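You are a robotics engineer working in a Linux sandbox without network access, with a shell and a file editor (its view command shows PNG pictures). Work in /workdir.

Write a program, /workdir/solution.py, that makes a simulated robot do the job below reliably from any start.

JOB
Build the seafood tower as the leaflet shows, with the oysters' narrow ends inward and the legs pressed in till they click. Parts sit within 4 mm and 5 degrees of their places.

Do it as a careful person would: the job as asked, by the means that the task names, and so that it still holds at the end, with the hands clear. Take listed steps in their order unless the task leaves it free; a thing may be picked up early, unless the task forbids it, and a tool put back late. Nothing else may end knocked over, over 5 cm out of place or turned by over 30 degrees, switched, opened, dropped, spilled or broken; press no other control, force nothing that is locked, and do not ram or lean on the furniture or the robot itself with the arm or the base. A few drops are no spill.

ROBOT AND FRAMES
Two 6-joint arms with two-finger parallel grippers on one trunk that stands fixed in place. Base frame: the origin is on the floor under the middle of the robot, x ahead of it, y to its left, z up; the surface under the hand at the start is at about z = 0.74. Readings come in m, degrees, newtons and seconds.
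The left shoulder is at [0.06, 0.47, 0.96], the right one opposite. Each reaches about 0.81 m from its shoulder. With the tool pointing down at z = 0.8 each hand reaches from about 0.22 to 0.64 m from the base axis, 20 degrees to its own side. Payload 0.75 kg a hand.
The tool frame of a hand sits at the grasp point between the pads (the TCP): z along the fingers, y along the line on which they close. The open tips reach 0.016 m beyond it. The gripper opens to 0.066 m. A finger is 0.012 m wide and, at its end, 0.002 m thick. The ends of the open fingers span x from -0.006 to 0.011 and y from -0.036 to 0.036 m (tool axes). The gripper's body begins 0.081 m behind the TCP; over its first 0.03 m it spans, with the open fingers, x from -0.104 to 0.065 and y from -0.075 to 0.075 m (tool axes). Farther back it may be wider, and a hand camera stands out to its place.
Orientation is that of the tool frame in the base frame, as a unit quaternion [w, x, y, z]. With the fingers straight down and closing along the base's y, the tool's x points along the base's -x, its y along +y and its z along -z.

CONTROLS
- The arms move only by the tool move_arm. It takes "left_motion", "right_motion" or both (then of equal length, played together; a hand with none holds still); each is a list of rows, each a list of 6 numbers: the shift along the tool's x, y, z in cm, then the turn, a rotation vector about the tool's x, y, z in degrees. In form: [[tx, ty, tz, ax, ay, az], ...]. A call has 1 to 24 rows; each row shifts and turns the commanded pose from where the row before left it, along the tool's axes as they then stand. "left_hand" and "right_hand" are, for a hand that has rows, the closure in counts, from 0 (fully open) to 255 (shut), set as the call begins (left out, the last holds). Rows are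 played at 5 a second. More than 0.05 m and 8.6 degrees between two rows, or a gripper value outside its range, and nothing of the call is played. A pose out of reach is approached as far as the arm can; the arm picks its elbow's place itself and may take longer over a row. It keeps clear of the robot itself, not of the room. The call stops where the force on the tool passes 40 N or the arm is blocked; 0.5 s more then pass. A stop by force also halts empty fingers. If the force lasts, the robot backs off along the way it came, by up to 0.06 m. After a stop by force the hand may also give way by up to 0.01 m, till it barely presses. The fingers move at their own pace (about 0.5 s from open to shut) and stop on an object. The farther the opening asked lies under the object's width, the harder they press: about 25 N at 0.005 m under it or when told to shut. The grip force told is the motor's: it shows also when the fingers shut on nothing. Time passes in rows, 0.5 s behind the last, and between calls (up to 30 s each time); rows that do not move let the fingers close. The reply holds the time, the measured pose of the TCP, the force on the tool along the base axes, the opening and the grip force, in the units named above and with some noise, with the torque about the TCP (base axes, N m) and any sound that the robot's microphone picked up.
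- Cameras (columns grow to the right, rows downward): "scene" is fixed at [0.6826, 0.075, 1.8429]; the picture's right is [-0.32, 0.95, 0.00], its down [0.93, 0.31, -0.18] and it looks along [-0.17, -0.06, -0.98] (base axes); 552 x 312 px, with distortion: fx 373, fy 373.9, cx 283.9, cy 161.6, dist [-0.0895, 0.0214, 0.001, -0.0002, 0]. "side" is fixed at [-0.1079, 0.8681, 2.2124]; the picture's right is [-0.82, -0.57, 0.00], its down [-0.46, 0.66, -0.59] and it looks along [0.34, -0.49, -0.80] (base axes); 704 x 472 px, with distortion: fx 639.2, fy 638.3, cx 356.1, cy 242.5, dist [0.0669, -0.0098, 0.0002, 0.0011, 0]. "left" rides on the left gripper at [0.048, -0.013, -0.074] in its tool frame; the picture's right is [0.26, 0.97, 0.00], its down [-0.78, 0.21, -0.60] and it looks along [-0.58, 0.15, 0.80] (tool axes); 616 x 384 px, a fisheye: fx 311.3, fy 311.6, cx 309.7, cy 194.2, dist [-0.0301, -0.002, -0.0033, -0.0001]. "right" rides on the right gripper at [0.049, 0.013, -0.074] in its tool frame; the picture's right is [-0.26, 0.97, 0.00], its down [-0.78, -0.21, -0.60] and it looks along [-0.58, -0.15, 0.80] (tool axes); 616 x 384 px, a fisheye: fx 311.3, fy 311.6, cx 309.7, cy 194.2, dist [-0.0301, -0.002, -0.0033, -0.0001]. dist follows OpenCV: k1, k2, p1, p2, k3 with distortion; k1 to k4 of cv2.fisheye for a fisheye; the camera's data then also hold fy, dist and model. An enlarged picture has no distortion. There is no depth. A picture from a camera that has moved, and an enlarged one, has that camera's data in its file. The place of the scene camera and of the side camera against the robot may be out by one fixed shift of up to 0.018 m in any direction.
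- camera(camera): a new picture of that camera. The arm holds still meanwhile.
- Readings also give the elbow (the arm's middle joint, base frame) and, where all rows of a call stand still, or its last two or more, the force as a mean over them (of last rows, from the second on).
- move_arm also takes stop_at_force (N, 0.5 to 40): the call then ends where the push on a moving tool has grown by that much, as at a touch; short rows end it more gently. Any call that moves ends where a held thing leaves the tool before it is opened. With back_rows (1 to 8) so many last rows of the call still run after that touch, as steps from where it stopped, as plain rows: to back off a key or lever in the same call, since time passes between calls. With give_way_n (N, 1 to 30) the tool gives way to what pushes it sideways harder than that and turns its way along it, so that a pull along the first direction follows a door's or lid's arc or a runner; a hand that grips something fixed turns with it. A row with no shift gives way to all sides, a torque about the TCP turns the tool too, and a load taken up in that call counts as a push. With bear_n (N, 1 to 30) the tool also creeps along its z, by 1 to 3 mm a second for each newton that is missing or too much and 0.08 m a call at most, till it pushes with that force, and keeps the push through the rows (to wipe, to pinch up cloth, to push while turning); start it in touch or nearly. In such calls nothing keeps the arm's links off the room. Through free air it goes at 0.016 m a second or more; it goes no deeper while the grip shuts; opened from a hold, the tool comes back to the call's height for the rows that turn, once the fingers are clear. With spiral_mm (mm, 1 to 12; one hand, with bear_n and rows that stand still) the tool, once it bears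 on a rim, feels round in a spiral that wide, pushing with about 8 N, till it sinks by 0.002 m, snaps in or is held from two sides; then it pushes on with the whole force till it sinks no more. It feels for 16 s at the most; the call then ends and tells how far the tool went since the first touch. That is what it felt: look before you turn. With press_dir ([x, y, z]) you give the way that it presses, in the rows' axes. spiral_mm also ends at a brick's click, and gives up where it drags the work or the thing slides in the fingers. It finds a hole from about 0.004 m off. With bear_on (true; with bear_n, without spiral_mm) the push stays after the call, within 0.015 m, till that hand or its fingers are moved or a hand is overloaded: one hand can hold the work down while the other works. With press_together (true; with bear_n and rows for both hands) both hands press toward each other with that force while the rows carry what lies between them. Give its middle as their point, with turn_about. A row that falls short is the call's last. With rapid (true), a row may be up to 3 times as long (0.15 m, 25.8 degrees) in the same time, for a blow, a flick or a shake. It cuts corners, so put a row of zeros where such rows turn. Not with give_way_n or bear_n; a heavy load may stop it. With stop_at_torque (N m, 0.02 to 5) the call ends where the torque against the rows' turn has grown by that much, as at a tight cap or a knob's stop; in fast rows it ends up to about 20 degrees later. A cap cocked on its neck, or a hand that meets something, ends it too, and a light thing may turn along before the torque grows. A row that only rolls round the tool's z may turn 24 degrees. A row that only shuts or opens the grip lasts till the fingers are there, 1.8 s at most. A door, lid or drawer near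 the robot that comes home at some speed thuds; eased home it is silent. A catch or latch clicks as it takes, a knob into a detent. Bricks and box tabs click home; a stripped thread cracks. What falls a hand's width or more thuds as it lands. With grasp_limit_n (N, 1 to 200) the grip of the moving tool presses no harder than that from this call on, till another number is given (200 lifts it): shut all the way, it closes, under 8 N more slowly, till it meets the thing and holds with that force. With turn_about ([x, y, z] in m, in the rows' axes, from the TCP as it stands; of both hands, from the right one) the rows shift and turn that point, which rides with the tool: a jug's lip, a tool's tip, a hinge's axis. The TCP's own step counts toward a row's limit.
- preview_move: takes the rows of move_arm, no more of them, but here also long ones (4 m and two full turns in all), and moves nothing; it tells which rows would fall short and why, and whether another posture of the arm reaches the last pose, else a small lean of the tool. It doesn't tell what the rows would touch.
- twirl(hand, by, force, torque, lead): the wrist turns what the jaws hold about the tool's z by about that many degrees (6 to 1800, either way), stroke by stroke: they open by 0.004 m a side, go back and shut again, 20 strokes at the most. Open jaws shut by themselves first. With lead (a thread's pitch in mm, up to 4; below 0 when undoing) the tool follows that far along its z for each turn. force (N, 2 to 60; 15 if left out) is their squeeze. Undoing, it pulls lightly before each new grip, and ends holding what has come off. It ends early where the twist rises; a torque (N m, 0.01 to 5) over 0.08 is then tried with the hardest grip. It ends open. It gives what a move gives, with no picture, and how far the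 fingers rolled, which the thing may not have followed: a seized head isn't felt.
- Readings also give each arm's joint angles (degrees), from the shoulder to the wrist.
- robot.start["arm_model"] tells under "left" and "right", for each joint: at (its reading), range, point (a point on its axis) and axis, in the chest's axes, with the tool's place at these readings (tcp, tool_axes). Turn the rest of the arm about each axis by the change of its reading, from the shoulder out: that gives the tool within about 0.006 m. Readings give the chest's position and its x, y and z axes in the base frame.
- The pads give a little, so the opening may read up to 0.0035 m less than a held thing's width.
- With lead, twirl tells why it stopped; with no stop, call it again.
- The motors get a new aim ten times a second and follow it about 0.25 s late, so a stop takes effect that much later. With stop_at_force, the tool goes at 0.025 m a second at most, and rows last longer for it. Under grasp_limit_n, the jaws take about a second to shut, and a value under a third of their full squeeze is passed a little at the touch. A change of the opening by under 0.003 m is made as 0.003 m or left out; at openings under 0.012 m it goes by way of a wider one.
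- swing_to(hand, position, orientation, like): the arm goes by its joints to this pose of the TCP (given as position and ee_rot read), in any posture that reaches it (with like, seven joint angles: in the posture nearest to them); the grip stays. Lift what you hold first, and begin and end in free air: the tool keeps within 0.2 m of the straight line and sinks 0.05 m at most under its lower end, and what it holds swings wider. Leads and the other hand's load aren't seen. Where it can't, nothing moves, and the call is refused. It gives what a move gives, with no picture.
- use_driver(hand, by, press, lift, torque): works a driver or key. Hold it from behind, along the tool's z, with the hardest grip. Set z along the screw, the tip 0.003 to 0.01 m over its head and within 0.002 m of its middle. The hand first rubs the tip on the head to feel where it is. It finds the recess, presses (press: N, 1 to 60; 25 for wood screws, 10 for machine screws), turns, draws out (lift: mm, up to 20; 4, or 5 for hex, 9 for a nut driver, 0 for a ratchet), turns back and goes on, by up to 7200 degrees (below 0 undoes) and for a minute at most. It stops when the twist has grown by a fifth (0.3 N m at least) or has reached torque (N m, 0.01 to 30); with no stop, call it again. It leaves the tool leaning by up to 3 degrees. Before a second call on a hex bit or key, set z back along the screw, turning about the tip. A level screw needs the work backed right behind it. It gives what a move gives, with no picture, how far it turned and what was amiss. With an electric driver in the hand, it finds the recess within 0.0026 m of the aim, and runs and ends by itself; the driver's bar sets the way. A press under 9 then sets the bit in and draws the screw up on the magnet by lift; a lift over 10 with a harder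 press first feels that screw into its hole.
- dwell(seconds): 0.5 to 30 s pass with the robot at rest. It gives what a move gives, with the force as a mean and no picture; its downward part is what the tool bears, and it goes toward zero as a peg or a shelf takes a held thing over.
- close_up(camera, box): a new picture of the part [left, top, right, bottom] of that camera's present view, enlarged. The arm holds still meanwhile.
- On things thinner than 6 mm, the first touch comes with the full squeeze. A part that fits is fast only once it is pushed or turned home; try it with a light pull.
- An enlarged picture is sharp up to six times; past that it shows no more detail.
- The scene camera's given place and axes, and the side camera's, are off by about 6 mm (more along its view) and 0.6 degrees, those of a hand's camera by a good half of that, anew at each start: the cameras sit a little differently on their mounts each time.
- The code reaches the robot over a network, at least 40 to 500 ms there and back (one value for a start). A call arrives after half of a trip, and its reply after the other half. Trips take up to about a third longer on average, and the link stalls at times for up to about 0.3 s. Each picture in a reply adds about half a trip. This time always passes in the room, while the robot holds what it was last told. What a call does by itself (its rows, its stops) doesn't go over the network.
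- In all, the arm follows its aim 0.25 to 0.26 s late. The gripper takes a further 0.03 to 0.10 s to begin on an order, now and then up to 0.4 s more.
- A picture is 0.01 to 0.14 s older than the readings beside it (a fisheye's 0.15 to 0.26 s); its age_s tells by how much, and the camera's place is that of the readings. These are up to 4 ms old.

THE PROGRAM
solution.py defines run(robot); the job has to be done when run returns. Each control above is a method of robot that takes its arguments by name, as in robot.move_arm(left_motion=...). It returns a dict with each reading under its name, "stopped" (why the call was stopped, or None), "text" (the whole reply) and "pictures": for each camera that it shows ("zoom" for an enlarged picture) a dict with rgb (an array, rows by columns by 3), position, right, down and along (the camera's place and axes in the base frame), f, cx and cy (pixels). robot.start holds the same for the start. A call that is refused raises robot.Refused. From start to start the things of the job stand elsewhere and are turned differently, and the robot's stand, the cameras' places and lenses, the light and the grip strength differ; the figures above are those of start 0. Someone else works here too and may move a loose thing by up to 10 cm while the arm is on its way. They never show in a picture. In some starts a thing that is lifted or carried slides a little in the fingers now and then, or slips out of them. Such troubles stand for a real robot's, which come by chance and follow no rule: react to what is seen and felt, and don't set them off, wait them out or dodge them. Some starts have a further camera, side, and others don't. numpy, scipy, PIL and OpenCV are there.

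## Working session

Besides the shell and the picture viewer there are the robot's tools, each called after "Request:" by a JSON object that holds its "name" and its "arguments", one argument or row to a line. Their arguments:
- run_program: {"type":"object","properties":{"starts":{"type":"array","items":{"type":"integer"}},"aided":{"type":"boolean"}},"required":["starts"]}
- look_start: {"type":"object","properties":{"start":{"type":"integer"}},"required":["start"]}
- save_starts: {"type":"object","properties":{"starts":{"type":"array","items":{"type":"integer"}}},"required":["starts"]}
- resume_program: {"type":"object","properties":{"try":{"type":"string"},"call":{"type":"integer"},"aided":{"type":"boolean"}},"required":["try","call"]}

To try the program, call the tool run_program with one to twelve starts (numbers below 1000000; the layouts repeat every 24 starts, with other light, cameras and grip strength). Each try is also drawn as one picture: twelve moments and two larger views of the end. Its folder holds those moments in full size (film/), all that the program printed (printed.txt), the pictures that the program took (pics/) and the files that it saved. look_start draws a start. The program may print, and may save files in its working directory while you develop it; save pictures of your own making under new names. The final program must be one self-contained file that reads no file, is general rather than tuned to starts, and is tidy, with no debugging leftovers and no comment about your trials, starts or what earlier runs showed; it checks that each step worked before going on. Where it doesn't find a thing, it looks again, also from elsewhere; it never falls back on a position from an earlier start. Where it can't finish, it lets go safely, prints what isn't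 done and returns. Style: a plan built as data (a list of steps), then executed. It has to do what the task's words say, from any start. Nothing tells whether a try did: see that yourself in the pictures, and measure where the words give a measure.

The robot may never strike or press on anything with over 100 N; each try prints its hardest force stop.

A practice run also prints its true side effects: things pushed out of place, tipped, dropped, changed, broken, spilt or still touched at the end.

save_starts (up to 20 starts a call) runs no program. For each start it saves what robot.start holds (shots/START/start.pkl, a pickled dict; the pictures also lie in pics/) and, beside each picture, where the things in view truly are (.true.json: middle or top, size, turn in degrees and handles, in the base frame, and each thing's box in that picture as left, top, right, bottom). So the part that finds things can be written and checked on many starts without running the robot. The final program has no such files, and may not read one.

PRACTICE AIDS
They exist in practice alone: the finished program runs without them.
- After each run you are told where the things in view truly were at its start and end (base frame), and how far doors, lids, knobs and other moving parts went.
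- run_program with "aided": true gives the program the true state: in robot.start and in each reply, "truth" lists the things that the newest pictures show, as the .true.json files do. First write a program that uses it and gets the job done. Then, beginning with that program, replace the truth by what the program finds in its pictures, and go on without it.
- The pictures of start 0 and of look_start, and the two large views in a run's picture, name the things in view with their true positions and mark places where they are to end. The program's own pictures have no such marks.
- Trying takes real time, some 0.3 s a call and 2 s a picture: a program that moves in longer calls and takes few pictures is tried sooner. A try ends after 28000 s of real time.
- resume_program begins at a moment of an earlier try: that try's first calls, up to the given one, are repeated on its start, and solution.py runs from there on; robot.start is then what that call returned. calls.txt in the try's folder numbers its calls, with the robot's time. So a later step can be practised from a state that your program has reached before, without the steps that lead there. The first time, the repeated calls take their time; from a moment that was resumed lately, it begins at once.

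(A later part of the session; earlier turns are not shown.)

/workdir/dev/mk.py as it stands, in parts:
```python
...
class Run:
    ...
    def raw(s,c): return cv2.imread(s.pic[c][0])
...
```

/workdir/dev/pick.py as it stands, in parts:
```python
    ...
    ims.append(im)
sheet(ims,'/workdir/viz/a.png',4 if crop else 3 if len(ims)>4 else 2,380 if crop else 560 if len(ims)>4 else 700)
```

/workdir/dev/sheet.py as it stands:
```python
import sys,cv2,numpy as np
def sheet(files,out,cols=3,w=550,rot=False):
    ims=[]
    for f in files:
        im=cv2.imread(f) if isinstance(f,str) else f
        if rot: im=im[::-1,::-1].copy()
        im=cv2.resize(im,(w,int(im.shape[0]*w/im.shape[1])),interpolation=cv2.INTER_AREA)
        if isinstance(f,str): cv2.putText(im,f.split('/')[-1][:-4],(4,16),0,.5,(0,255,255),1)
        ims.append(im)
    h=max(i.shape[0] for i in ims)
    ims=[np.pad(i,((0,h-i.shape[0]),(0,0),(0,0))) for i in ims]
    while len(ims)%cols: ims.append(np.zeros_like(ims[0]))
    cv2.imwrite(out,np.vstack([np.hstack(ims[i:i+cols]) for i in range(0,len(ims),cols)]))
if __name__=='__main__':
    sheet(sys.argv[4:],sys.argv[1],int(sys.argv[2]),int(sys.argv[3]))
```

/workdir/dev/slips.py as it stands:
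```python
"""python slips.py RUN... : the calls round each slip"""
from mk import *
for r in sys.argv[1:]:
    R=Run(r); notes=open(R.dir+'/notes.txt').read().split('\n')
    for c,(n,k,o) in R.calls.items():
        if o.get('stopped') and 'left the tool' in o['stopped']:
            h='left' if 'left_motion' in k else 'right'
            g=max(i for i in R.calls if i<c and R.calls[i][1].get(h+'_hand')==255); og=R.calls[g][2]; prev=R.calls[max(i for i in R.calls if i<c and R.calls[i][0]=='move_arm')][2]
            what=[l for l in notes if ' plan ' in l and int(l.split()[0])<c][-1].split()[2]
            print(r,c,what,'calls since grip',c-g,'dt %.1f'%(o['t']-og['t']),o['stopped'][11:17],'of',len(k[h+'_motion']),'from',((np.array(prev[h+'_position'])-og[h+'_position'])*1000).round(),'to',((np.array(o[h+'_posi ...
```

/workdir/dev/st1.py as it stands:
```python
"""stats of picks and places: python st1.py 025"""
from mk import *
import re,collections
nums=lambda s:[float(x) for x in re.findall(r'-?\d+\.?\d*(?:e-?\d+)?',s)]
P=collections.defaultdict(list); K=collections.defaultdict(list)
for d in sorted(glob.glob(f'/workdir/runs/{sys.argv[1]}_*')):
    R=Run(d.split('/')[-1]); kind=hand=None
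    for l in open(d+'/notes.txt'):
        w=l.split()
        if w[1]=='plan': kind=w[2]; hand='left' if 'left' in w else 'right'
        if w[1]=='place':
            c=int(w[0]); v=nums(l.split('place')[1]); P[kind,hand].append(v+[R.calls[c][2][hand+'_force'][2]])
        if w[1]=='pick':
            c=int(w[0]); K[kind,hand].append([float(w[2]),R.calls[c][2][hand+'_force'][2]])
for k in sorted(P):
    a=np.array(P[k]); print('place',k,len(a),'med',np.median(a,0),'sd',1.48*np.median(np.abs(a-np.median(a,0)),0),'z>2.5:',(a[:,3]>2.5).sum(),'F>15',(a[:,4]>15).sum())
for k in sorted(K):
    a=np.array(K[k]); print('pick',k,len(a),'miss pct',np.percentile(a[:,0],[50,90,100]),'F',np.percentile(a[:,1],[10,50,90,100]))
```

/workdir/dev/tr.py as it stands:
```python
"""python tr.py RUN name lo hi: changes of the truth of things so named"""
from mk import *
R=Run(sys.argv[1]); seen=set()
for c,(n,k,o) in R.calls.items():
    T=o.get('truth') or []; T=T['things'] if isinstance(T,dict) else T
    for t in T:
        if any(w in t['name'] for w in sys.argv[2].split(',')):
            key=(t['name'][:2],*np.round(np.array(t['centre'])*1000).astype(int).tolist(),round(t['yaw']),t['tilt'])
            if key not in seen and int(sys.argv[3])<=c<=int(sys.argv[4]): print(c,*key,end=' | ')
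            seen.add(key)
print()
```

Request:
{"name": "run_program", "arguments": {
  "starts": [53,54,56,62,64,52,57,66,67,68,69,70],
  "aided": true
}}

```text
start 53: the program ran to its end; ended at 1494 s after 751 calls; force stops 0; side effects: none; picture: runs/026_start53/film.png
truly, at the start (base frame, m): large ice platter middle [0.428, -0.054, 0.76], turned -86.0 degrees; oyster middle [0.327, 0.359, 0.755], turned 157.0 degrees; oyster middle [0.339, 0.261, 0.755], turned -8.0 degrees; oyster middle [0.338, 0.178, 0.755], turned 2.0 degrees; oyster middle [0.432, 0.343, 0.755], turned -5.0 degrees; oyster middle [0.431, 0.26, 0.755], turned 7.0 degrees; oyster middle [0.43, 0.177, 0.755], turned -4.0 degrees; lemon half middle [0.33, -0.275, 0.755], turned -92.0 degrees; lemon half middle [0.328, -0.341, 0.755], turned -92.0 degrees; lemon half middle [0.326, -0.407, 0.755], turned -92.0 degrees; sauce pot middle [0.323, -0.473, 0.761], turned -92.0 degrees; small ice dish middle [0.497, -0.349, 0.777], turned -92.0 degrees; prawn middle [0.511, 0.344, 0.752], turned 5.0 degrees; mussel middle [0.703, 0.262, 0.749], turned -55.0 degrees; prawn middle [0.511, 0.261, 0.752], turned -6.0 degrees; mussel middle [0.728, 0.35, 0.749], turned 168.0 degrees
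truly, at the end (base frame, m): large ice platter middle [0.427, -0.055, 0.76], turned -86.0 degrees; oyster middle [0.342, -0.015, 0.771], turned 154.0 degrees; oyster middle [0.347, -0.109, 0.771], turned -146.0 degrees; oyster middle [0.433, -0.15, 0.771], turned -86.0 degrees; oyster middle [0.42, 0.041, 0.771], turned 93.0 degrees; oyster middle [0.505, -0.003, 0.771], turned 31.0 degrees; oyster middle [0.511, -0.098, 0.771], turned -27.0 degrees; lemon half middle [0.477, 0.045, 0.771], turned 122.0 degrees; lemon half middle [0.488, -0.148, 0.771], turned -86.0 degrees; lemon half middle [0.315, -0.06, 0.771], turned -13.0 degrees; sauce pot middle [0.426, -0.055, 0.777], turned -88.0 degrees; small ice dish middle [0.439, -0.053, 0.904], turned -87.0 degrees; prawn middle [0.395, -0.011, 0.892], turned 123.0 degrees; mussel middle [0.451, -0.008, 0.892], turned 64.0 degrees; prawn middle [0.407, -0.102, 0.892], turned -117.0 degrees; mussel middle [0.377, -0.058, 0.892], turned -179.0 degrees
1 troubles 750 EVAL sa1 1.0mm 0deg z0 t0 | oy6 1.9mm 3deg z0 t0 | le3 2.8mm 0deg z0 t0 | sm1 2.1mm 1deg z0 t0 | pr2 3.5mm 0deg z2 t0 | mu2 1.9mm 2deg z2 t0

start 54: the program ran to its end; ended at 1566 s after 712 calls; force stops 0; side effects: none; picture: runs/026_start54/film.png
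truly, at the start (base frame, m): large ice platter middle [0.43, -0.061, 0.76], turned -90.0 degrees; oyster middle [0.308, 0.354, 0.755], turned 28.0 degrees; oyster middle [0.329, 0.259, 0.755], turned -6.0 degrees; oyster middle [0.33, 0.176, 0.755], turned 4.0 degrees; oyster middle [0.42, 0.343, 0.755], turned -3.0 degrees; oyster middle [0.421, 0.26, 0.755], turned 9.0 degrees; oyster middle [0.422, 0.177, 0.755], turned -2.0 degrees; lemon half middle [0.335, -0.272, 0.755], turned -90.0 degrees; lemon half middle [0.335, -0.338, 0.755], turned -90.0 degrees; lemon half middle [0.335, -0.404, 0.755], turned -90.0 degrees; sauce pot middle [0.335, -0.47, 0.761], turned -90.0 degrees; small ice dish middle [0.505, -0.34, 0.777], turned -90.0 degrees; prawn middle [0.5, 0.346, 0.752], turned 7.0 degrees; mussel middle [0.576, 0.326, 0.753], turned -156.0 degrees; prawn middle [0.501, 0.262, 0.752], turned -4.0 degrees; mussel middle [0.567, 0.261, 0.753], turned 5.0 degrees
truly, at the end (base frame, m): large ice platter middle [0.429, -0.062, 0.76], turned -90.0 degrees; oyster middle [0.347, -0.016, 0.771], turned 150.0 degrees; oyster middle [0.347, -0.11, 0.771], turned -150.0 degrees; oyster middle [0.43, -0.157, 0.771], turned -90.0 degrees; oyster middle [0.429, 0.031, 0.771], turned 89.0 degrees; oyster middle [0.513, -0.016, 0.771], turned 29.0 degrees; oyster middle [0.512, -0.112, 0.771], turned -30.0 degrees; lemon half middle [0.486, 0.034, 0.771], turned -150.0 degrees; lemon half middle [0.484, -0.16, 0.771], turned -91.0 degrees; lemon half middle [0.317, -0.062, 0.771], turned -15.0 degrees; sauce pot middle [0.43, -0.063, 0.777], turned -90.0 degrees; small ice dish middle [0.441, -0.063, 0.904], turned -90.0 degrees; prawn middle [0.402, -0.019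, 0.892], turned 120.0 degrees; mussel middle [0.378, -0.063, 0.892], turned 178.0 degrees; prawn middle [0.404, -0.109, 0.892], turned -121.0 degrees; mussel middle [0.455, -0.109, 0.892], turned -61.0 degrees
1 troubles 711 EVAL sa1 1.4mm 0deg z0 t0 | oy6 2.6mm 1deg z0 t0 | le3 1.4mm 0deg z0 t0 | sm1 1.8mm 0deg z0 t0 | pr2 1.5mm 1deg z2 t0 | mu2 2.1mm 2deg z2 t0

start 56: the program ran to its end; ended at 1858 s after 819 calls; force stops 0; side effects: none; picture: runs/026_start56/film.png
truly, at the start (base frame, m): large ice platter middle [0.393, -0.053, 0.76], turned -91.0 degrees; oyster middle [0.282, 0.349, 0.755], turned 7.0 degrees; oyster middle [0.285, 0.266, 0.755], turned -5.0 degrees; oyster middle [0.289, 0.183, 0.755], turned 5.0 degrees; oyster middle [0.374, 0.352, 0.755], turned -2.0 degrees; oyster middle [0.377, 0.269, 0.755], turned 10.0 degrees; oyster middle [0.38, 0.186, 0.755], turned -1.0 degrees; lemon half middle [0.285, -0.272, 0.755], turned -90.0 degrees; lemon half middle [0.285, -0.338, 0.755], turned -90.0 degrees; lemon half middle [0.285, -0.404, 0.755], turned -90.0 degrees; sauce pot middle [0.285, -0.47, 0.761], turned -90.0 degrees; small ice dish middle [0.455, -0.34, 0.777], turned -90.0 degrees; prawn middle [0.453, 0.358, 0.752], turned 8.0 degrees; mussel middle [0.653, 0.249, 0.749], turned -141.0 degrees; prawn middle [0.457, 0.274, 0.752], turned -3.0 degrees; mussel middle [0.614, 0.385, 0.749], turned -109.0 degrees
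truly, at the end (base frame, m): large ice platter middle [0.393, -0.053, 0.76], turned -91.0 degrees; oyster middle [0.31, -0.005, 0.771], turned 149.0 degrees; oyster middle [0.31, -0.1, 0.771], turned -151.0 degrees; oyster middle [0.391, -0.15, 0.771], turned -90.0 degrees; oyster middle [0.394, 0.041, 0.771], turned 89.0 degrees; oyster middle [0.476, -0.008, 0.771], turned 30.0 degrees; oyster middle [0.474, -0.104, 0.771], turned -30.0 degrees; lemon half middle [0.449, 0.042, 0.771], turned 59.0 degrees; lemon half middle [0.449, -0.15, 0.771], turned -91.0 degrees; lemon half middle [0.282, -0.051, 0.771], turned -16.0 degrees; sauce pot middle [0.393, -0.053, 0.777], turned -91.0 degrees; small ice dish middle [0.405, -0.054, 0.904], turned -91.0 degrees; prawn middle [0.47, 0.355, 0.75], turned -155.0 degrees; mussel middle [0.653, 0.249, 0.749], turned -141.0 degrees; prawn middle [0.368, -0.098, 0.892], turned -118.0 degrees; mussel middle [0.614, 0.385, 0.749], turned -109.0 degrees
stopping: gave up on: lay prawn at 120 degrees on the small dish
not done: 6 lay prawn at 120 degrees on the small dish
7 troubles 818 EVAL sa1 0.0mm 0deg z0 t0 | oy6 2.1mm 1deg z0 t0 | le3 2.0mm 0deg z0 t0 | sm1 1.7mm 0deg z0 t0 | pr2 377.2mm 86deg z143 t172 | mu2 439.8mm 168deg z141 t0

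start 62: the program ran to its end; ended at 1519 s after 734 calls; force stops 0; side effects: none; picture: runs/026_start62/film.png
truly, at the start (base frame, m): large ice platter middle [0.4, -0.059, 0.76], turned -89.0 degrees; oyster middle [0.287, 0.344, 0.755], turned 6.0 degrees; oyster middle [0.288, 0.261, 0.755], turned -6.0 degrees; oyster middle [0.26, 0.161, 0.755], turned 61.0 degrees; oyster middle [0.379, 0.345, 0.755], turned -3.0 degrees; oyster middle [0.38, 0.262, 0.755], turned 9.0 degrees; oyster middle [0.381, 0.179, 0.755], turned -2.0 degrees; lemon half middle [0.299, -0.274, 0.755], turned -92.0 degrees; lemon half middle [0.297, -0.34, 0.755], turned -92.0 degrees; lemon half middle [0.295, -0.406, 0.755], turned -92.0 degrees; sauce pot middle [0.294, -0.472, 0.761], turned -92.0 degrees; small ice dish middle [0.467, -0.347, 0.777], turned -92.0 degrees; prawn middle [0.458, 0.348, 0.752], turned 7.0 degrees; mussel middle [0.669, 0.204, 0.749], turned 2.0 degrees; prawn middle [0.46, 0.265, 0.752], turned -4.0 degrees; mussel middle [0.578, 0.307, 0.749], turned -85.0 degrees
truly, at the end (base frame, m): large ice platter middle [0.399, -0.059, 0.76], turned -89.0 degrees; oyster middle [0.316, -0.015, 0.771], turned 151.0 degrees; oyster middle [0.319, -0.108, 0.771], turned -149.0 degrees; oyster middle [0.401, -0.156, 0.771], turned -91.0 degrees; oyster middle [0.396, 0.034, 0.771], turned 90.0 degrees; oyster middle [0.48, -0.012, 0.771], turned 31.0 degrees; oyster middle [0.482, -0.107, 0.771], turned -29.0 degrees; lemon half middle [0.456, 0.039, 0.771], turned 119.0 degrees; lemon half middle [0.456, -0.156, 0.771], turned -91.0 degrees; lemon half middle [0.286, -0.062, 0.771], turned -16.0 degrees; sauce pot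 middle [0.399, -0.058, 0.777], turned -92.0 degrees; small ice dish middle [0.41, -0.059, 0.904], turned -89.0 degrees; prawn middle [0.372, -0.013, 0.892], turned 121.0 degrees; mussel middle [0.425, -0.104, 0.892], turned -60.0 degrees; prawn middle [0.374, -0.106, 0.892], turned -118.0 degrees; mussel middle [0.424, -0.017, 0.892], turned 64.0 degrees
0 troubles 733 EVAL sa1 1.0mm 0deg z0 t0 | oy6 2.4mm 2deg z0 t0 | le3 2.7mm 0deg z0 t0 | sm1 0.5mm 0deg z0 t0 | pr2 1.8mm 1deg z2 t0 | mu2 2.4mm 3deg z2 t0

start 64: the program ran to its end; ended at 1479 s after 709 calls; force stops 0; side effects: none; picture: runs/026_start64/film.png
truly, at the start (base frame, m): large ice platter middle [0.417, -0.058, 0.76], turned -89.0 degrees; oyster middle [0.286, 0.348, 0.755], turned 3.0 degrees; oyster middle [0.282, 0.265, 0.755], turned -9.0 degrees; oyster middle [0.278, 0.182, 0.755], turned 1.0 degrees; oyster middle [0.378, 0.344, 0.755], turned -6.0 degrees; oyster middle [0.374, 0.261, 0.755], turned 6.0 degrees; oyster middle [0.37, 0.178, 0.755], turned -5.0 degrees; lemon half middle [0.288, -0.271, 0.755], turned 124.0 degrees; lemon half middle [0.275, -0.338, 0.755], turned -91.0 degrees; lemon half middle [0.274, -0.404, 0.755], turned -91.0 degrees; sauce pot middle [0.273, -0.47, 0.761], turned -91.0 degrees; small ice dish middle [0.445, -0.344, 0.777], turned -91.0 degrees; prawn middle [0.457, 0.342, 0.752], turned 4.0 degrees; mussel middle [0.628, 0.275, 0.749], turned -109.0 degrees; prawn middle [0.454, 0.259, 0.752], turned -7.0 degrees; mussel middle [0.525, 0.287, 0.753], turned -46.0 degrees
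truly, at the end (base frame, m): large ice platter middle [0.416, -0.058, 0.76], turned -88.0 degrees; oyster middle [0.331, -0.012, 0.771], turned 151.0 degrees; oyster middle [0.335, -0.109, 0.771], turned -149.0 degrees; oyster middle [0.421, -0.152, 0.771], turned -88.0 degrees; oyster middle [0.414, 0.036, 0.771], turned 92.0 degrees; oyster middle [0.497, -0.007, 0.771], turned 32.0 degrees; oyster middle [0.5, -0.102, 0.771], turned -29.0 degrees; lemon half middle [0.468, 0.042, 0.771], turned -40.0 degrees; lemon half middle [0.476, -0.151, 0.771], turned -89.0 degrees; lemon half middle [0.304, -0.061, 0.771], turned -89.0 degrees; sauce pot middle [0.416, -0.058, 0.777], turned -89.0 degrees; small ice dish middle [0.428, -0.057, 0.904], turned -88.0 degrees; prawn middle [0.386, -0.014, 0.892], turned 122.0 degrees; mussel middle [0.366, -0.059, 0.892], turned -178.0 degrees; prawn middle [0.391, -0.105, 0.892], turned -117.0 degrees; mussel middle [0.44, -0.014, 0.892], turned 65.0 degrees
1 troubles 708 EVAL sa1 0.0mm 0deg z0 t0 | oy6 1.9mm 1deg z0 t0 | le3 2.1mm 0deg z0 t0 | sm1 1.6mm 0deg z0 t0 | pr2 2.9mm 1deg z2 t0 | mu2 2.2mm 3deg z2 t0

start 52: the program ran to its end; ended at 1699 s after 800 calls; force stops 0; side effects: none; picture: runs/026_start52/film.png
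truly, at the start (base frame, m): large ice platter middle [0.434, -0.056, 0.76], turned -90.0 degrees; oyster middle [0.325, 0.36, 0.755], turned 4.0 degrees; oyster middle [0.323, 0.277, 0.755], turned -8.0 degrees; oyster middle [0.321, 0.194, 0.755], turned 2.0 degrees; oyster middle [0.417, 0.358, 0.755], turned -5.0 degrees; oyster middle [0.415, 0.275, 0.755], turned 7.0 degrees; oyster middle [0.413, 0.192, 0.755], turned -4.0 degrees; lemon half middle [0.335, -0.272, 0.755], turned -90.0 degrees; lemon half middle [0.335, -0.338, 0.755], turned -90.0 degrees; lemon half middle [0.324, -0.403, 0.755], turned 1.0 degrees; sauce pot middle [0.335, -0.47, 0.761], turned -90.0 degrees; small ice dish middle [0.505, -0.34, 0.777], turned -90.0 degrees; prawn middle [0.497, 0.358, 0.752], turned 5.0 degrees; mussel middle [0.563, 0.354, 0.753], turned -7.0 degrees; prawn middle [0.495, 0.275, 0.752], turned -6.0 degrees; mussel middle [0.689, 0.188, 0.749], turned -177.0 degrees
truly, at the end (base frame, m): large ice platter middle [0.434, -0.056, 0.76], turned -90.0 degrees; oyster middle [0.354, -0.008, 0.771], turned 149.0 degrees; oyster middle [0.351, -0.104, 0.771], turned -150.0 degrees; oyster middle [0.432, -0.15, 0.771], turned -90.0 degrees; oyster middle [0.434, 0.041, 0.771], turned 91.0 degrees; oyster middle [0.516, -0.01, 0.771], turned 29.0 degrees; oyster middle [0.517, -0.103, 0.771], turned -31.0 degrees; lemon half middle [0.489, 0.041, 0.771], turned -106.0 degrees; lemon half middle [0.489, -0.154, 0.771], turned -90.0 degrees; lemon half middle [0.321, -0.055, 0.771], turned 91.0 degrees; sauce pot middle [0.434, -0.056, 0.777], turned -90.0 degrees; small ice dish middle [0.446, -0.056, 0.904], turned -90.0 degrees; prawn middle [0.407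, -0.009, 0.892], turned 120.0 degrees; mussel middle [0.461, -0.011, 0.892], turned 60.0 degrees; prawn middle [0.407, -0.102, 0.892], turned -119.0 degrees; mussel middle [0.46, -0.1, 0.892], turned -60.0 degrees
2 troubles 799 EVAL sa1 0.0mm 0deg z0 t0 | oy6 2.3mm 1deg z0 t0 | le3 1.4mm 0deg z0 t0 | sm1 1.5mm 0deg z0 t0 | pr2 3.3mm 1deg z2 t0 | mu2 1.0mm 0deg z2 t0

start 57: the program ran to its end; ended at 2108 s after 841 calls; force stops 0; side effects: none; picture: runs/026_start57/film.png
truly, at the start (base frame, m): large ice platter middle [0.398, -0.05, 0.76], turned -90.0 degrees; oyster middle [0.276, 0.323, 0.755], turned 17.0 degrees; oyster middle [0.293, 0.242, 0.755], turned 5.0 degrees; oyster middle [0.311, 0.16, 0.755], turned 15.0 degrees; oyster middle [0.366, 0.342, 0.755], turned 8.0 degrees; oyster middle [0.383, 0.261, 0.755], turned 20.0 degrees; oyster middle [0.401, 0.18, 0.755], turned 9.0 degrees; lemon half middle [0.295, -0.274, 0.755], turned -94.0 degrees; lemon half middle [0.291, -0.34, 0.755], turned -94.0 degrees; lemon half middle [0.287, -0.405, 0.755], turned -94.0 degrees; sauce pot middle [0.282, -0.471, 0.761], turned -94.0 degrees; small ice dish middle [0.46, -0.353, 0.777], turned -94.0 degrees; prawn middle [0.443, 0.361, 0.753], turned 18.0 degrees; mussel middle [0.509, 0.372, 0.753], turned 6.0 degrees; prawn middle [0.461, 0.279, 0.753], turned 7.0 degrees; mussel middle [0.614, 0.318, 0.749], turned -23.0 degrees
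truly, at the end (base frame, m): large ice platter middle [0.398, -0.05, 0.76], turned -90.0 degrees; oyster middle [0.398, 0.045, 0.771], turned 90.0 degrees; oyster middle [0.479, -0.002, 0.771], turned 31.0 degrees; oyster middle [0.481, -0.096, 0.771], turned -30.0 degrees; oyster middle [0.316, -0.001, 0.771], turned 151.0 degrees; oyster middle [0.317, -0.099, 0.771], turned -150.0 degrees; oyster middle [0.4, -0.144, 0.771], turned -90.0 degrees; lemon half middle [0.453, 0.048, 0.771], turned 101.0 degrees; lemon half middle [0.454, -0.147, 0.771], turned -94.0 degrees; lemon half middle [0.285, -0.051, 0.771], turned -23.0 degrees; sauce pot middle [0.399, -0.049, 0.777], turned -94.0 degrees; small ice dish middle [0.41, -0.051, 0.904], turned -90.0 degrees; prawn middle [0.369, -0.006, 0.892], turned 119.0 degrees; mussel middle [0.423, -0.006, 0.892], turned 59.0 degrees; prawn middle [0.373, -0.096, 0.892], turned -119.0 degrees; mussel middle [0.423, -0.095, 0.892], turned -61.0 degrees
stopping: gave up on: lay mussel at 180 degrees on the small dish
not done: 2 lay mussel at 180 degrees on the small dish
5 troubles 840 EVAL sa1 1.4mm 0deg z0 t0 | oy6 2.2mm 1deg z0 t0 | le3 1.4mm 0deg z0 t0 | sm1 1.8mm 0deg z0 t0 | pr2 2.6mm 1deg z2 t0 | mu2 2.2mm 1deg z2 t0

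start 66: the program ran to its end; ended at 1748 s after 788 calls; force stops 0; side effects: none; picture: runs/026_start66/film.png
truly, at the start (base frame, m): large ice platter middle [0.418, -0.155, 0.76], turned -90.0 degrees; oyster middle [0.281, 0.258, 0.755], turned 2.0 degrees; oyster middle [0.276, 0.175, 0.755], turned -10.0 degrees; oyster middle [0.271, 0.092, 0.755], turned 0.0 degrees; oyster middle [0.373, 0.252, 0.755], turned -7.0 degrees; oyster middle [0.368, 0.169, 0.755], turned 5.0 degrees; oyster middle [0.363, 0.087, 0.755], turned -6.0 degrees; lemon half middle [0.271, -0.369, 0.755], turned -89.0 degrees; lemon half middle [0.272, -0.435, 0.755], turned -89.0 degrees; lemon half middle [0.273, -0.501, 0.755], turned -89.0 degrees; sauce pot middle [0.273, -0.567, 0.761], turned -89.0 degrees; small ice dish middle [0.442, -0.435, 0.777], turned -89.0 degrees; prawn middle [0.452, 0.25, 0.752], turned 3.0 degrees; mussel middle [0.642, 0.219, 0.749], turned 129.0 degrees; prawn middle [0.448, 0.167, 0.752], turned -8.0 degrees; mussel middle [0.623, 0.144, 0.749], turned 171.0 degrees
truly, at the end (base frame, m): large ice platter middle [0.418, -0.154, 0.76], turned -90.0 degrees; oyster middle [0.336, -0.109, 0.771], turned 149.0 degrees; oyster middle [0.336, -0.202, 0.771], turned -151.0 degrees; oyster middle [0.418, -0.249, 0.771], turned -90.0 degrees; oyster middle [0.418, -0.062, 0.771], turned 89.0 degrees; oyster middle [0.501, -0.108, 0.771], turned 30.0 degrees; oyster middle [0.501, -0.203, 0.771], turned -31.0 degrees; lemon half middle [0.476, -0.058, 0.771], turned 15.0 degrees; lemon half middle [0.473, -0.252, 0.771], turned -89.0 degrees; lemon half middle [0.306, -0.154, 0.771], turned 0.0 degrees; sauce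 pot middle [0.417, -0.153, 0.777], turned -90.0 degrees; small ice dish middle [0.429, -0.155, 0.904], turned -90.0 degrees; prawn middle [0.391, -0.11, 0.892], turned 119.0 degrees; mussel middle [0.369, -0.156, 0.892], turned 180.0 degrees; prawn middle [0.393, -0.201, 0.892], turned -121.0 degrees; mussel middle [0.442, -0.111, 0.892], turned 60.0 degrees
2 troubles 787 EVAL sa1 1.4mm 0deg z0 t0 | oy6 3.0mm 1deg z0 t0 | le3 2.2mm 0deg z0 t0 | sm1 1.1mm 0deg z0 t0 | pr2 0.8mm 1deg z2 t0 | mu2 2.0mm 0deg z2 t0

start 67: the program ran to its end; ended at 1884 s after 789 calls; force stops 0; side effects: none; picture: runs/026_start67/film.png
truly, at the start (base frame, m): large ice platter middle [0.405, -0.049, 0.76], turned -91.0 degrees; oyster middle [0.278, 0.376, 0.755], turned -150.0 degrees; oyster middle [0.277, 0.281, 0.755], turned -80.0 degrees; oyster middle [0.291, 0.182, 0.755], turned 3.0 degrees; oyster middle [0.383, 0.348, 0.755], turned -4.0 degrees; oyster middle [0.383, 0.265, 0.755], turned 8.0 degrees; oyster middle [0.383, 0.182, 0.755], turned -3.0 degrees; lemon half middle [0.285, -0.272, 0.755], turned -90.0 degrees; lemon half middle [0.285, -0.338, 0.755], turned -90.0 degrees; lemon half middle [0.285, -0.404, 0.755], turned -90.0 degrees; sauce pot middle [0.285, -0.47, 0.761], turned -90.0 degrees; small ice dish middle [0.455, -0.34, 0.777], turned -90.0 degrees; prawn middle [0.463, 0.35, 0.752], turned 6.0 degrees; mussel middle [0.713, 0.251, 0.749], turned 21.0 degrees; prawn middle [0.463, 0.267, 0.752], turned -5.0 degrees; mussel middle [0.616, 0.199, 0.749], turned -170.0 degrees
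truly, at the end (base frame, m): large ice platter middle [0.405, -0.049, 0.76], turned -91.0 degrees; oyster middle [0.323, -0.002, 0.771], turned 149.0 degrees; oyster middle [0.321, -0.096, 0.771], turned -151.0 degrees; oyster middle [0.404, -0.142, 0.771], turned -91.0 degrees; oyster middle [0.406, 0.045, 0.771], turned 88.0 degrees; oyster middle [0.489, -0.004, 0.771], turned 29.0 degrees; oyster middle [0.489, -0.1, 0.771], turned -30.0 degrees; lemon half middle [0.461, 0.046, 0.771], turned -155.0 degrees; lemon half middle [0.459, -0.147, 0.771], turned -94.0 degrees; lemon half middle [0.292, -0.048, 0.771], turned -95.0 degrees; sauce pot middle [0.405, -0.049, 0.777], turned -95.0 degrees; small ice dish middle [0.417, -0.049, 0.904], turned -91.0 degrees; prawn middle [0.378, -0.005, 0.892], turned 119.0 degrees; mussel middle [0.355, -0.047, 0.892], turned 178.0 degrees; prawn middle [0.379, -0.094, 0.892], turned -121.0 degrees; mussel middle [0.432, -0.006, 0.892], turned 59.0 degrees
4 troubles 788 EVAL sa1 0.0mm 0deg z0 t0 | oy6 3.3mm 1deg z0 t0 | le3 2.0mm 0deg z0 t0 | sm1 1.5mm 0deg z0 t0 | pr2 2.4mm 0deg z2 t0 | mu2 1.2mm 1deg z2 t0

start 68: the program ran to its end; ended at 1562 s after 753 calls; force stops 0; side effects: none; picture: runs/026_start68/film.png
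truly, at the start (base frame, m): large ice platter middle [0.442, -0.155, 0.76], turned -91.0 degrees; oyster middle [0.278, 0.269, 0.755], turned -59.0 degrees; oyster middle [0.281, 0.167, 0.755], turned -5.0 degrees; oyster middle [0.275, 0.079, 0.755], turned 67.0 degrees; oyster middle [0.37, 0.253, 0.755], turned -2.0 degrees; oyster middle [0.373, 0.17, 0.755], turned 10.0 degrees; oyster middle [0.376, 0.087, 0.755], turned -1.0 degrees; lemon half middle [0.285, -0.372, 0.755], turned -90.0 degrees; lemon half middle [0.285, -0.438, 0.755], turned -90.0 degrees; lemon half middle [0.285, -0.504, 0.755], turned -90.0 degrees; sauce pot middle [0.285, -0.57, 0.761], turned -90.0 degrees; small ice dish middle [0.455, -0.44, 0.777], turned -90.0 degrees; prawn middle [0.449, 0.258, 0.752], turned 8.0 degrees; mussel middle [0.516, 0.259, 0.753], turned -4.0 degrees; prawn middle [0.453, 0.175, 0.752], turned -3.0 degrees; mussel middle [0.605, 0.087, 0.749], turned -64.0 degrees
truly, at the end (base frame, m): large ice platter middle [0.442, -0.155, 0.76], turned -91.0 degrees; oyster middle [0.36, -0.109, 0.771], turned 148.0 degrees; oyster middle [0.359, -0.201, 0.771], turned -152.0 degrees; oyster middle [0.441, -0.25, 0.771], turned -90.0 degrees; oyster middle [0.443, -0.062, 0.771], turned 89.0 degrees; oyster middle [0.524, -0.11, 0.771], turned 30.0 degrees; oyster middle [0.523, -0.204, 0.771], turned -31.0 degrees; lemon half middle [0.5, -0.058, 0.771], turned 27.0 degrees; lemon half middle [0.494, -0.254, 0.772], turned -90.0 degrees; lemon half middle [0.33, -0.152, 0.771], turned -167.0 degrees; sauce pot middle [0.442, -0.155, 0.777], turned -92.0 degrees; small ice dish middle [0.453, -0.156, 0.904], turned -91.0 degrees; prawn middle [0.416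, -0.109, 0.892], turned 117.0 degrees; mussel middle [0.391, -0.156, 0.892], turned 179.0 degrees; prawn middle [0.415, -0.202, 0.892], turned -122.0 degrees; mussel middle [0.466, -0.199, 0.892], turned -62.0 degrees
0 troubles 752 EVAL sa1 0.0mm 0deg z0 t0 | oy6 3.0mm 1deg z0 t0 | le3 2.5mm 0deg z0 t0 | sm1 1.0mm 0deg z0 t0 | pr2 1.4mm 2deg z2 t0 | mu2 1.9mm 1deg z2 t0

start 69: the program ran to its end; ended at 1641 s after 822 calls; force stops 0; side effects: none; picture: runs/026_start69/film.png
truly, at the start (base frame, m): large ice platter middle [0.496, -0.051, 0.76], turned -92.0 degrees; oyster middle [0.371, 0.343, 0.755], turned -27.0 degrees; oyster middle [0.391, 0.265, 0.755], turned -7.0 degrees; oyster middle [0.391, 0.182, 0.755], turned 3.0 degrees; oyster middle [0.483, 0.348, 0.755], turned -4.0 degrees; oyster middle [0.483, 0.265, 0.755], turned 8.0 degrees; oyster middle [0.483, 0.182, 0.755], turned -3.0 degrees; lemon half middle [0.388, -0.272, 0.755], turned -92.0 degrees; lemon half middle [0.386, -0.338, 0.755], turned -92.0 degrees; lemon half middle [0.384, -0.404, 0.755], turned -92.0 degrees; sauce pot middle [0.382, -0.47, 0.761], turned -92.0 degrees; small ice dish middle [0.556, -0.345, 0.777], turned -92.0 degrees; prawn middle [0.563, 0.35, 0.752], turned 6.0 degrees; mussel middle [0.727, 0.343, 0.749], turned -81.0 degrees; prawn middle [0.563, 0.267, 0.752], turned -5.0 degrees; mussel middle [0.645, 0.249, 0.753], turned -55.0 degrees
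truly, at the end (base frame, m): large ice platter middle [0.496, -0.051, 0.76], turned -92.0 degrees; oyster middle [0.415, -0.002, 0.771], turned 148.0 degrees; oyster middle [0.413, -0.095, 0.771], turned -152.0 degrees; oyster middle [0.494, -0.144, 0.771], turned -92.0 degrees; oyster middle [0.499, 0.044, 0.771], turned 88.0 degrees; oyster middle [0.578, -0.007, 0.771], turned 27.0 degrees; oyster middle [0.579, -0.101, 0.771], turned -31.0 degrees; lemon half middle [0.556, 0.043, 0.771], turned -153.0 degrees; lemon half middle [0.549, -0.15, 0.771], turned -94.0 degrees; lemon half middle [0.385, -0.048, 0.771], turned -4.0 degrees; sauce pot middle [0.496, -0.051, 0.777], turned -64.0 degrees; small ice dish middle [0.507, -0.052, 0.904], turned -92.0 degrees; prawn middle [0.469, -0.006, 0.892], turned 118.0 degrees; mussel middle [0.445, -0.05, 0.892], turned 178.0 degrees; prawn middle [0.469, -0.097, 0.892], turned -123.0 degrees; mussel middle [0.523, -0.008, 0.892], turned 59.0 degrees
1 troubles 821 EVAL sa1 0.0mm 0deg z0 t0 | oy6 2.5mm 1deg z0 t0 | le3 1.3mm 0deg z0 t0 | sm1 0.8mm 0deg z0 t0 | pr2 1.4mm 1deg z2 t0 | mu2 0.7mm 1deg z2 t0

start 70: the program ran to its end; ended at 1787 s after 812 calls; force stops 0; side effects: none; picture: runs/026_start70/film.png
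truly, at the start (base frame, m): large ice platter middle [0.532, -0.101, 0.76], turned -94.0 degrees; oyster middle [0.391, 0.298, 0.755], turned 5.0 degrees; oyster middle [0.391, 0.215, 0.755], turned -7.0 degrees; oyster middle [0.378, 0.133, 0.755], turned -8.0 degrees; oyster middle [0.483, 0.298, 0.755], turned -4.0 degrees; oyster middle [0.483, 0.215, 0.755], turned 8.0 degrees; oyster middle [0.483, 0.132, 0.755], turned -3.0 degrees; lemon half middle [0.385, -0.322, 0.755], turned -90.0 degrees; lemon half middle [0.385, -0.388, 0.755], turned -90.0 degrees; lemon half middle [0.385, -0.454, 0.755], turned -90.0 degrees; sauce pot middle [0.385, -0.52, 0.761], turned -90.0 degrees; small ice dish middle [0.555, -0.39, 0.777], turned -90.0 degrees; prawn middle [0.563, 0.3, 0.752], turned 6.0 degrees; mussel middle [0.629, 0.298, 0.753], turned -6.0 degrees; prawn middle [0.563, 0.217, 0.752], turned -5.0 degrees; mussel middle [0.629, 0.215, 0.753], turned 4.0 degrees
truly, at the end (base frame, m): large ice platter middle [0.532, -0.101, 0.76], turned -94.0 degrees; oyster middle [0.452, -0.048, 0.771], turned 147.0 degrees; oyster middle [0.446, -0.142, 0.771], turned -154.0 degrees; oyster middle [0.526, -0.195, 0.771], turned -94.0 degrees; oyster middle [0.538, -0.007, 0.771], turned 88.0 degrees; oyster middle [0.618, -0.061, 0.771], turned 25.0 degrees; oyster middle [0.61, -0.155, 0.771], turned -32.0 degrees; lemon half middle [0.596, -0.01, 0.771], turned -140.0 degrees; lemon half middle [0.579, -0.203, 0.771], turned -95.0 degrees; lemon half middle [0.42, -0.094, 0.771], turned -5.0 degrees; sauce pot middle [0.533, -0.102, 0.777], turned -35.0 degrees; small ice dish middle [0.526, -0.111, 0.904], turned 146.0 degrees; prawn middle [0.584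, -0.106, 0.892], turned -5.0 degrees; mussel middle [0.562, -0.059, 0.892], turned 56.0 degrees; prawn middle [0.507, -0.055, 0.892], turned 115.0 degrees; mussel middle [0.483, -0.097, 0.892], turned 176.0 degrees
0 troubles 811 EVAL sa1 1.4mm 0deg z0 t0 | oy6 1.8mm 2deg z0 t0 | le3 2.5mm 0deg z0 t0 | sm1 1.3mm 0deg z0 t0 | pr2 1.8mm 1deg z2 t0 | mu2 2.7mm 0deg z2 t0
```

```bash
cd /workdir/dev; grep -h TROUBLE ../runs/026*/notes.txt -H | sed 's#../runs/026_start##; s#/notes.txt##' | cut -c1-130; export OMP_NUM_THREADS=1; python slips.py $(cd ../runs; ls -d 026*); python st1.py 026; grep END ../runs/026*/notes.txt | cut -c18- | tr '\n' ' '
```

```text
52:536 TROUBLE the dish did not come down over the pins
52:547 TROUBLE the dish did not come down over the pins
53:598 TROUBLE the right arm would meet the robot's body
54:668 TROUBLE the right arm stopped in row 5 (right hand): the held thing left the tool; the commanded pose is now the measured o
56:76 TROUBLE the left arm would meet the robot's body
56:77 TROUBLE the left arm would meet the robot's body
56:429 TROUBLE the leg did not go into its socket
56:571 TROUBLE the left arm stopped in row 8 (left hand): the held thing left the tool; the commanded pose is now the measured one
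56:698 TROUBLE no prawn is to be found
56:757 TROUBLE no prawn is to be found
56:816 TROUBLE no prawn is to be found
57:184 TROUBLE the oyster was not where it had been
57:550 TROUBLE the left arm stopped in row 9 (left hand): the held thing left the tool; the commanded pose is now the measured one
57:720 TROUBLE no mussel is to be found
57:779 TROUBLE no mussel is to be found
57:838 TROUBLE no mussel is to be found
64:156 TROUBLE the right arm would meet the robot's body
66:625 TROUBLE the mussel was not where it had been
66:681 TROUBLE the left arm would meet the robot's body
67:76 TROUBLE the fingers did not get round the oyster
67:77 TROUBLE the left arm would meet the robot's body
67:121 TROUBLE the oyster was not where it had been
67:577 TROUBLE the prawn was not where it had been
69:641 TROUBLE the left arm stopped in row 5 (left hand): the held thing left the tool; the commanded pose is now the measured one
026_start54 668 mussel calls since grip 2 dt 2.5 row 5  of 9 from [0. 0. 0.] to [-1. -1. 24.] gap 30>26 
026_start56 571 prawn calls since grip 4 dt 5.8 row 8  of 18 from [ 1.  0. 28.] to [  1.  -1. 184.] gap 32>19 
026_start57 550 mussel calls since grip 4 dt 7.6 row 9  of 17 from [ 2. -0. 30.] to [  2. -10. 217.] gap 26>0 thud
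026_start69 641 prawn calls since grip 2 dt 2.9 row 5  of 9 from [0. 0. 0.] to [ 2. -1. 27.] gap 30>6 
place ('leg', 'right') 37 med [ 1.01  0.33  0.51 17.65 -1.   -1.  ] sd [0.44 0.77 0.84 1.38 0.74 0.74] z>2.5: 37 F>15 0
place ('lemon', 'left') 2 med [ 1.02 -0.02  0.44 -0.24 -0.6  -0.6 ] sd [0.5  0.27 1.03 0.78 0.89 0.89] z>2.5: 0 F>15 0
place ('lemon', 'right') 39 med [ 0.89  0.38  0.52 -0.01 -0.1  -0.1 ] sd [0.38 0.53 0.74 0.93 0.74 0.74] z>2.5: 1 F>15 0
place ('mussel', 'left') 36 med [ 0.9   0.51 -0.72  1.15  0.    0.  ] sd [0.24 0.63 0.75 0.81 0.74 0.74] z>2.5: 6 F>15 0
place ('mussel', 'right') 21 med [0.95 0.96 0.37 1.48 1.   1.  ] sd [0.44 0.64 0.83 1.29 2.07 2.07] z>2.5: 8 F>15 0
place ('oyster', 'left') 73 med [ 0.89  0.15 -0.35 -0.72 -0.9  -0.9 ] sd [0.28 0.78 0.73 0.55 0.59 0.59] z>2.5: 0 F>15 0
place ('oyster', 'right') 50 med [ 0.95  0.22 -0.05 -0.64 -0.8  -0.8 ] sd [0.38 0.61 0.75 1.03 0.74 0.74] z>2.5: 2 F>15 0
place ('prawn', 'left') 40 med [ 0.95  0.01 -0.39  0.71  0.25  0.25] sd [0.35 0.6  0.77 1.22 1.33 1.33] z>2.5: 9 F>15 0
place ('prawn', 'right') 31 med [0.9  0.66 0.44 1.94 2.   2.  ] sd [0.33 0.64 0.77 2.13 2.22 2.22] z>2.5: 12 F>15 0
place ('sauce', 'right') 15 med [ 0.9   0.17  0.09 -0.02 -0.7  -0.7 ] sd [0.3  0.47 0.64 1.12 0.44 0.44] z>2.5: 2 F>15 0
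place ('small', 'right') 14 med [ 1.    0.06 -0.12 12.82 -4.15 -4.15] sd [0.38 0.93 0.58 1.51 2.52 2.52] z>2.5: 14 F>15 0
pick ('leg', 'right') 36 miss pct [1.21 1.69 1.79] F [-1.1  -0.6   0.05  0.8 ]
pick ('lemon', 'left') 2 miss pct [0.96 1.28 1.36] F [-0.45 -0.25 -0.05  0.  ]
pick ('lemon', 'right') 37 miss pct [1.1  1.52 1.8 ] F [-1.56 -0.7  -0.06  0.4 ]
pick ('mussel', 'left') 34 miss pct [1.42 2.56 4.86] F [-1.27 -0.3   1.01  4.  ]
pick ('mussel', 'right') 20 miss pct [1.27 1.72 2.04] F [-1.26 -0.4   0.7   1.3 ]
pick ('oyster', 'left') 69 miss pct [1.18 1.66 2.28] F [-1.3  -0.4   0.22  4.6 ]
pick ('oyster', 'right') 48 miss pct [1.15 1.74 3.84] F [-1.43 -0.55  0.33  1.  ]
pick ('prawn', 'left') 38 miss pct [1.06 1.72 2.32] F [-1.33 -0.7   0.1   0.7 ]
pick ('prawn', 'right') 25 miss pct [1.65 2.44 3.36] F [-0.86  0.1   2.74  5.2 ]
pick ('sauce', 'right') 12 miss pct [0.96 1.18 1.4 ] F [-1.87 -1.1  -0.01  0.1 ]
pick ('small', 'right') 12 miss pct [1.01 1.57 1.63] F [-0.88 -0.4   0.07  0.5 ]
52/notes.txt:799 END real 1393.04 cpu 38.47 53/notes.txt:750 END real 1222.03 cpu 37.35 54/notes.txt:711 END real 1329.82 cpu 38.39 56/notes.txt:818 END real 1483.53 cpu 72.72 57/notes.txt:840 END real 1733.28 cpu 131.79 62/notes.txt:733 END real 1242.17 cpu 41.58 64/notes.txt:708 END real 1185.59 cpu 30.64 66/notes.txt:787 END real 1493.13 cpu 49.52 67/notes.txt:788 END real 1471.12 cpu 50.27 68/notes.txt:752 END real 1322.87 cpu 43.90 69/notes.txt:821 END real 1406.27 cpu 38.62 70/notes.txt:811 END real 1480.49 cpu 38.56 
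```

```bash
cd /workdir/dev; export OMP_NUM_THREADS=1; python tr.py 026_start57 mussel 530 570; python tr.py 026_start56 prawn 560 590; python - <<'E'
from mk import *
ims=[]
for r,cs in (('026_start57',(555,557,559)),('026_start56',(576,578,580))):
    R=Run(r); ps=sorted(p for p in R.pic if p>=cs[0]-3)[:3]
    for p in ps: im=cv2.resize(R.raw(p),None,fx=2,fy=2,interpolation=cv2.INTER_CUBIC); cv2.putText(im,str(p),(5,25),0,1,(0,255,255),2); ims.append(im)
sheet(ims,'/workdir/viz/a.png',3,640)
E
```

```text
567 pr 454 355 752 11 0 | 569 pr 454 355 780 11 0 | 571 pr 470 355 750 -155 172 | 
```

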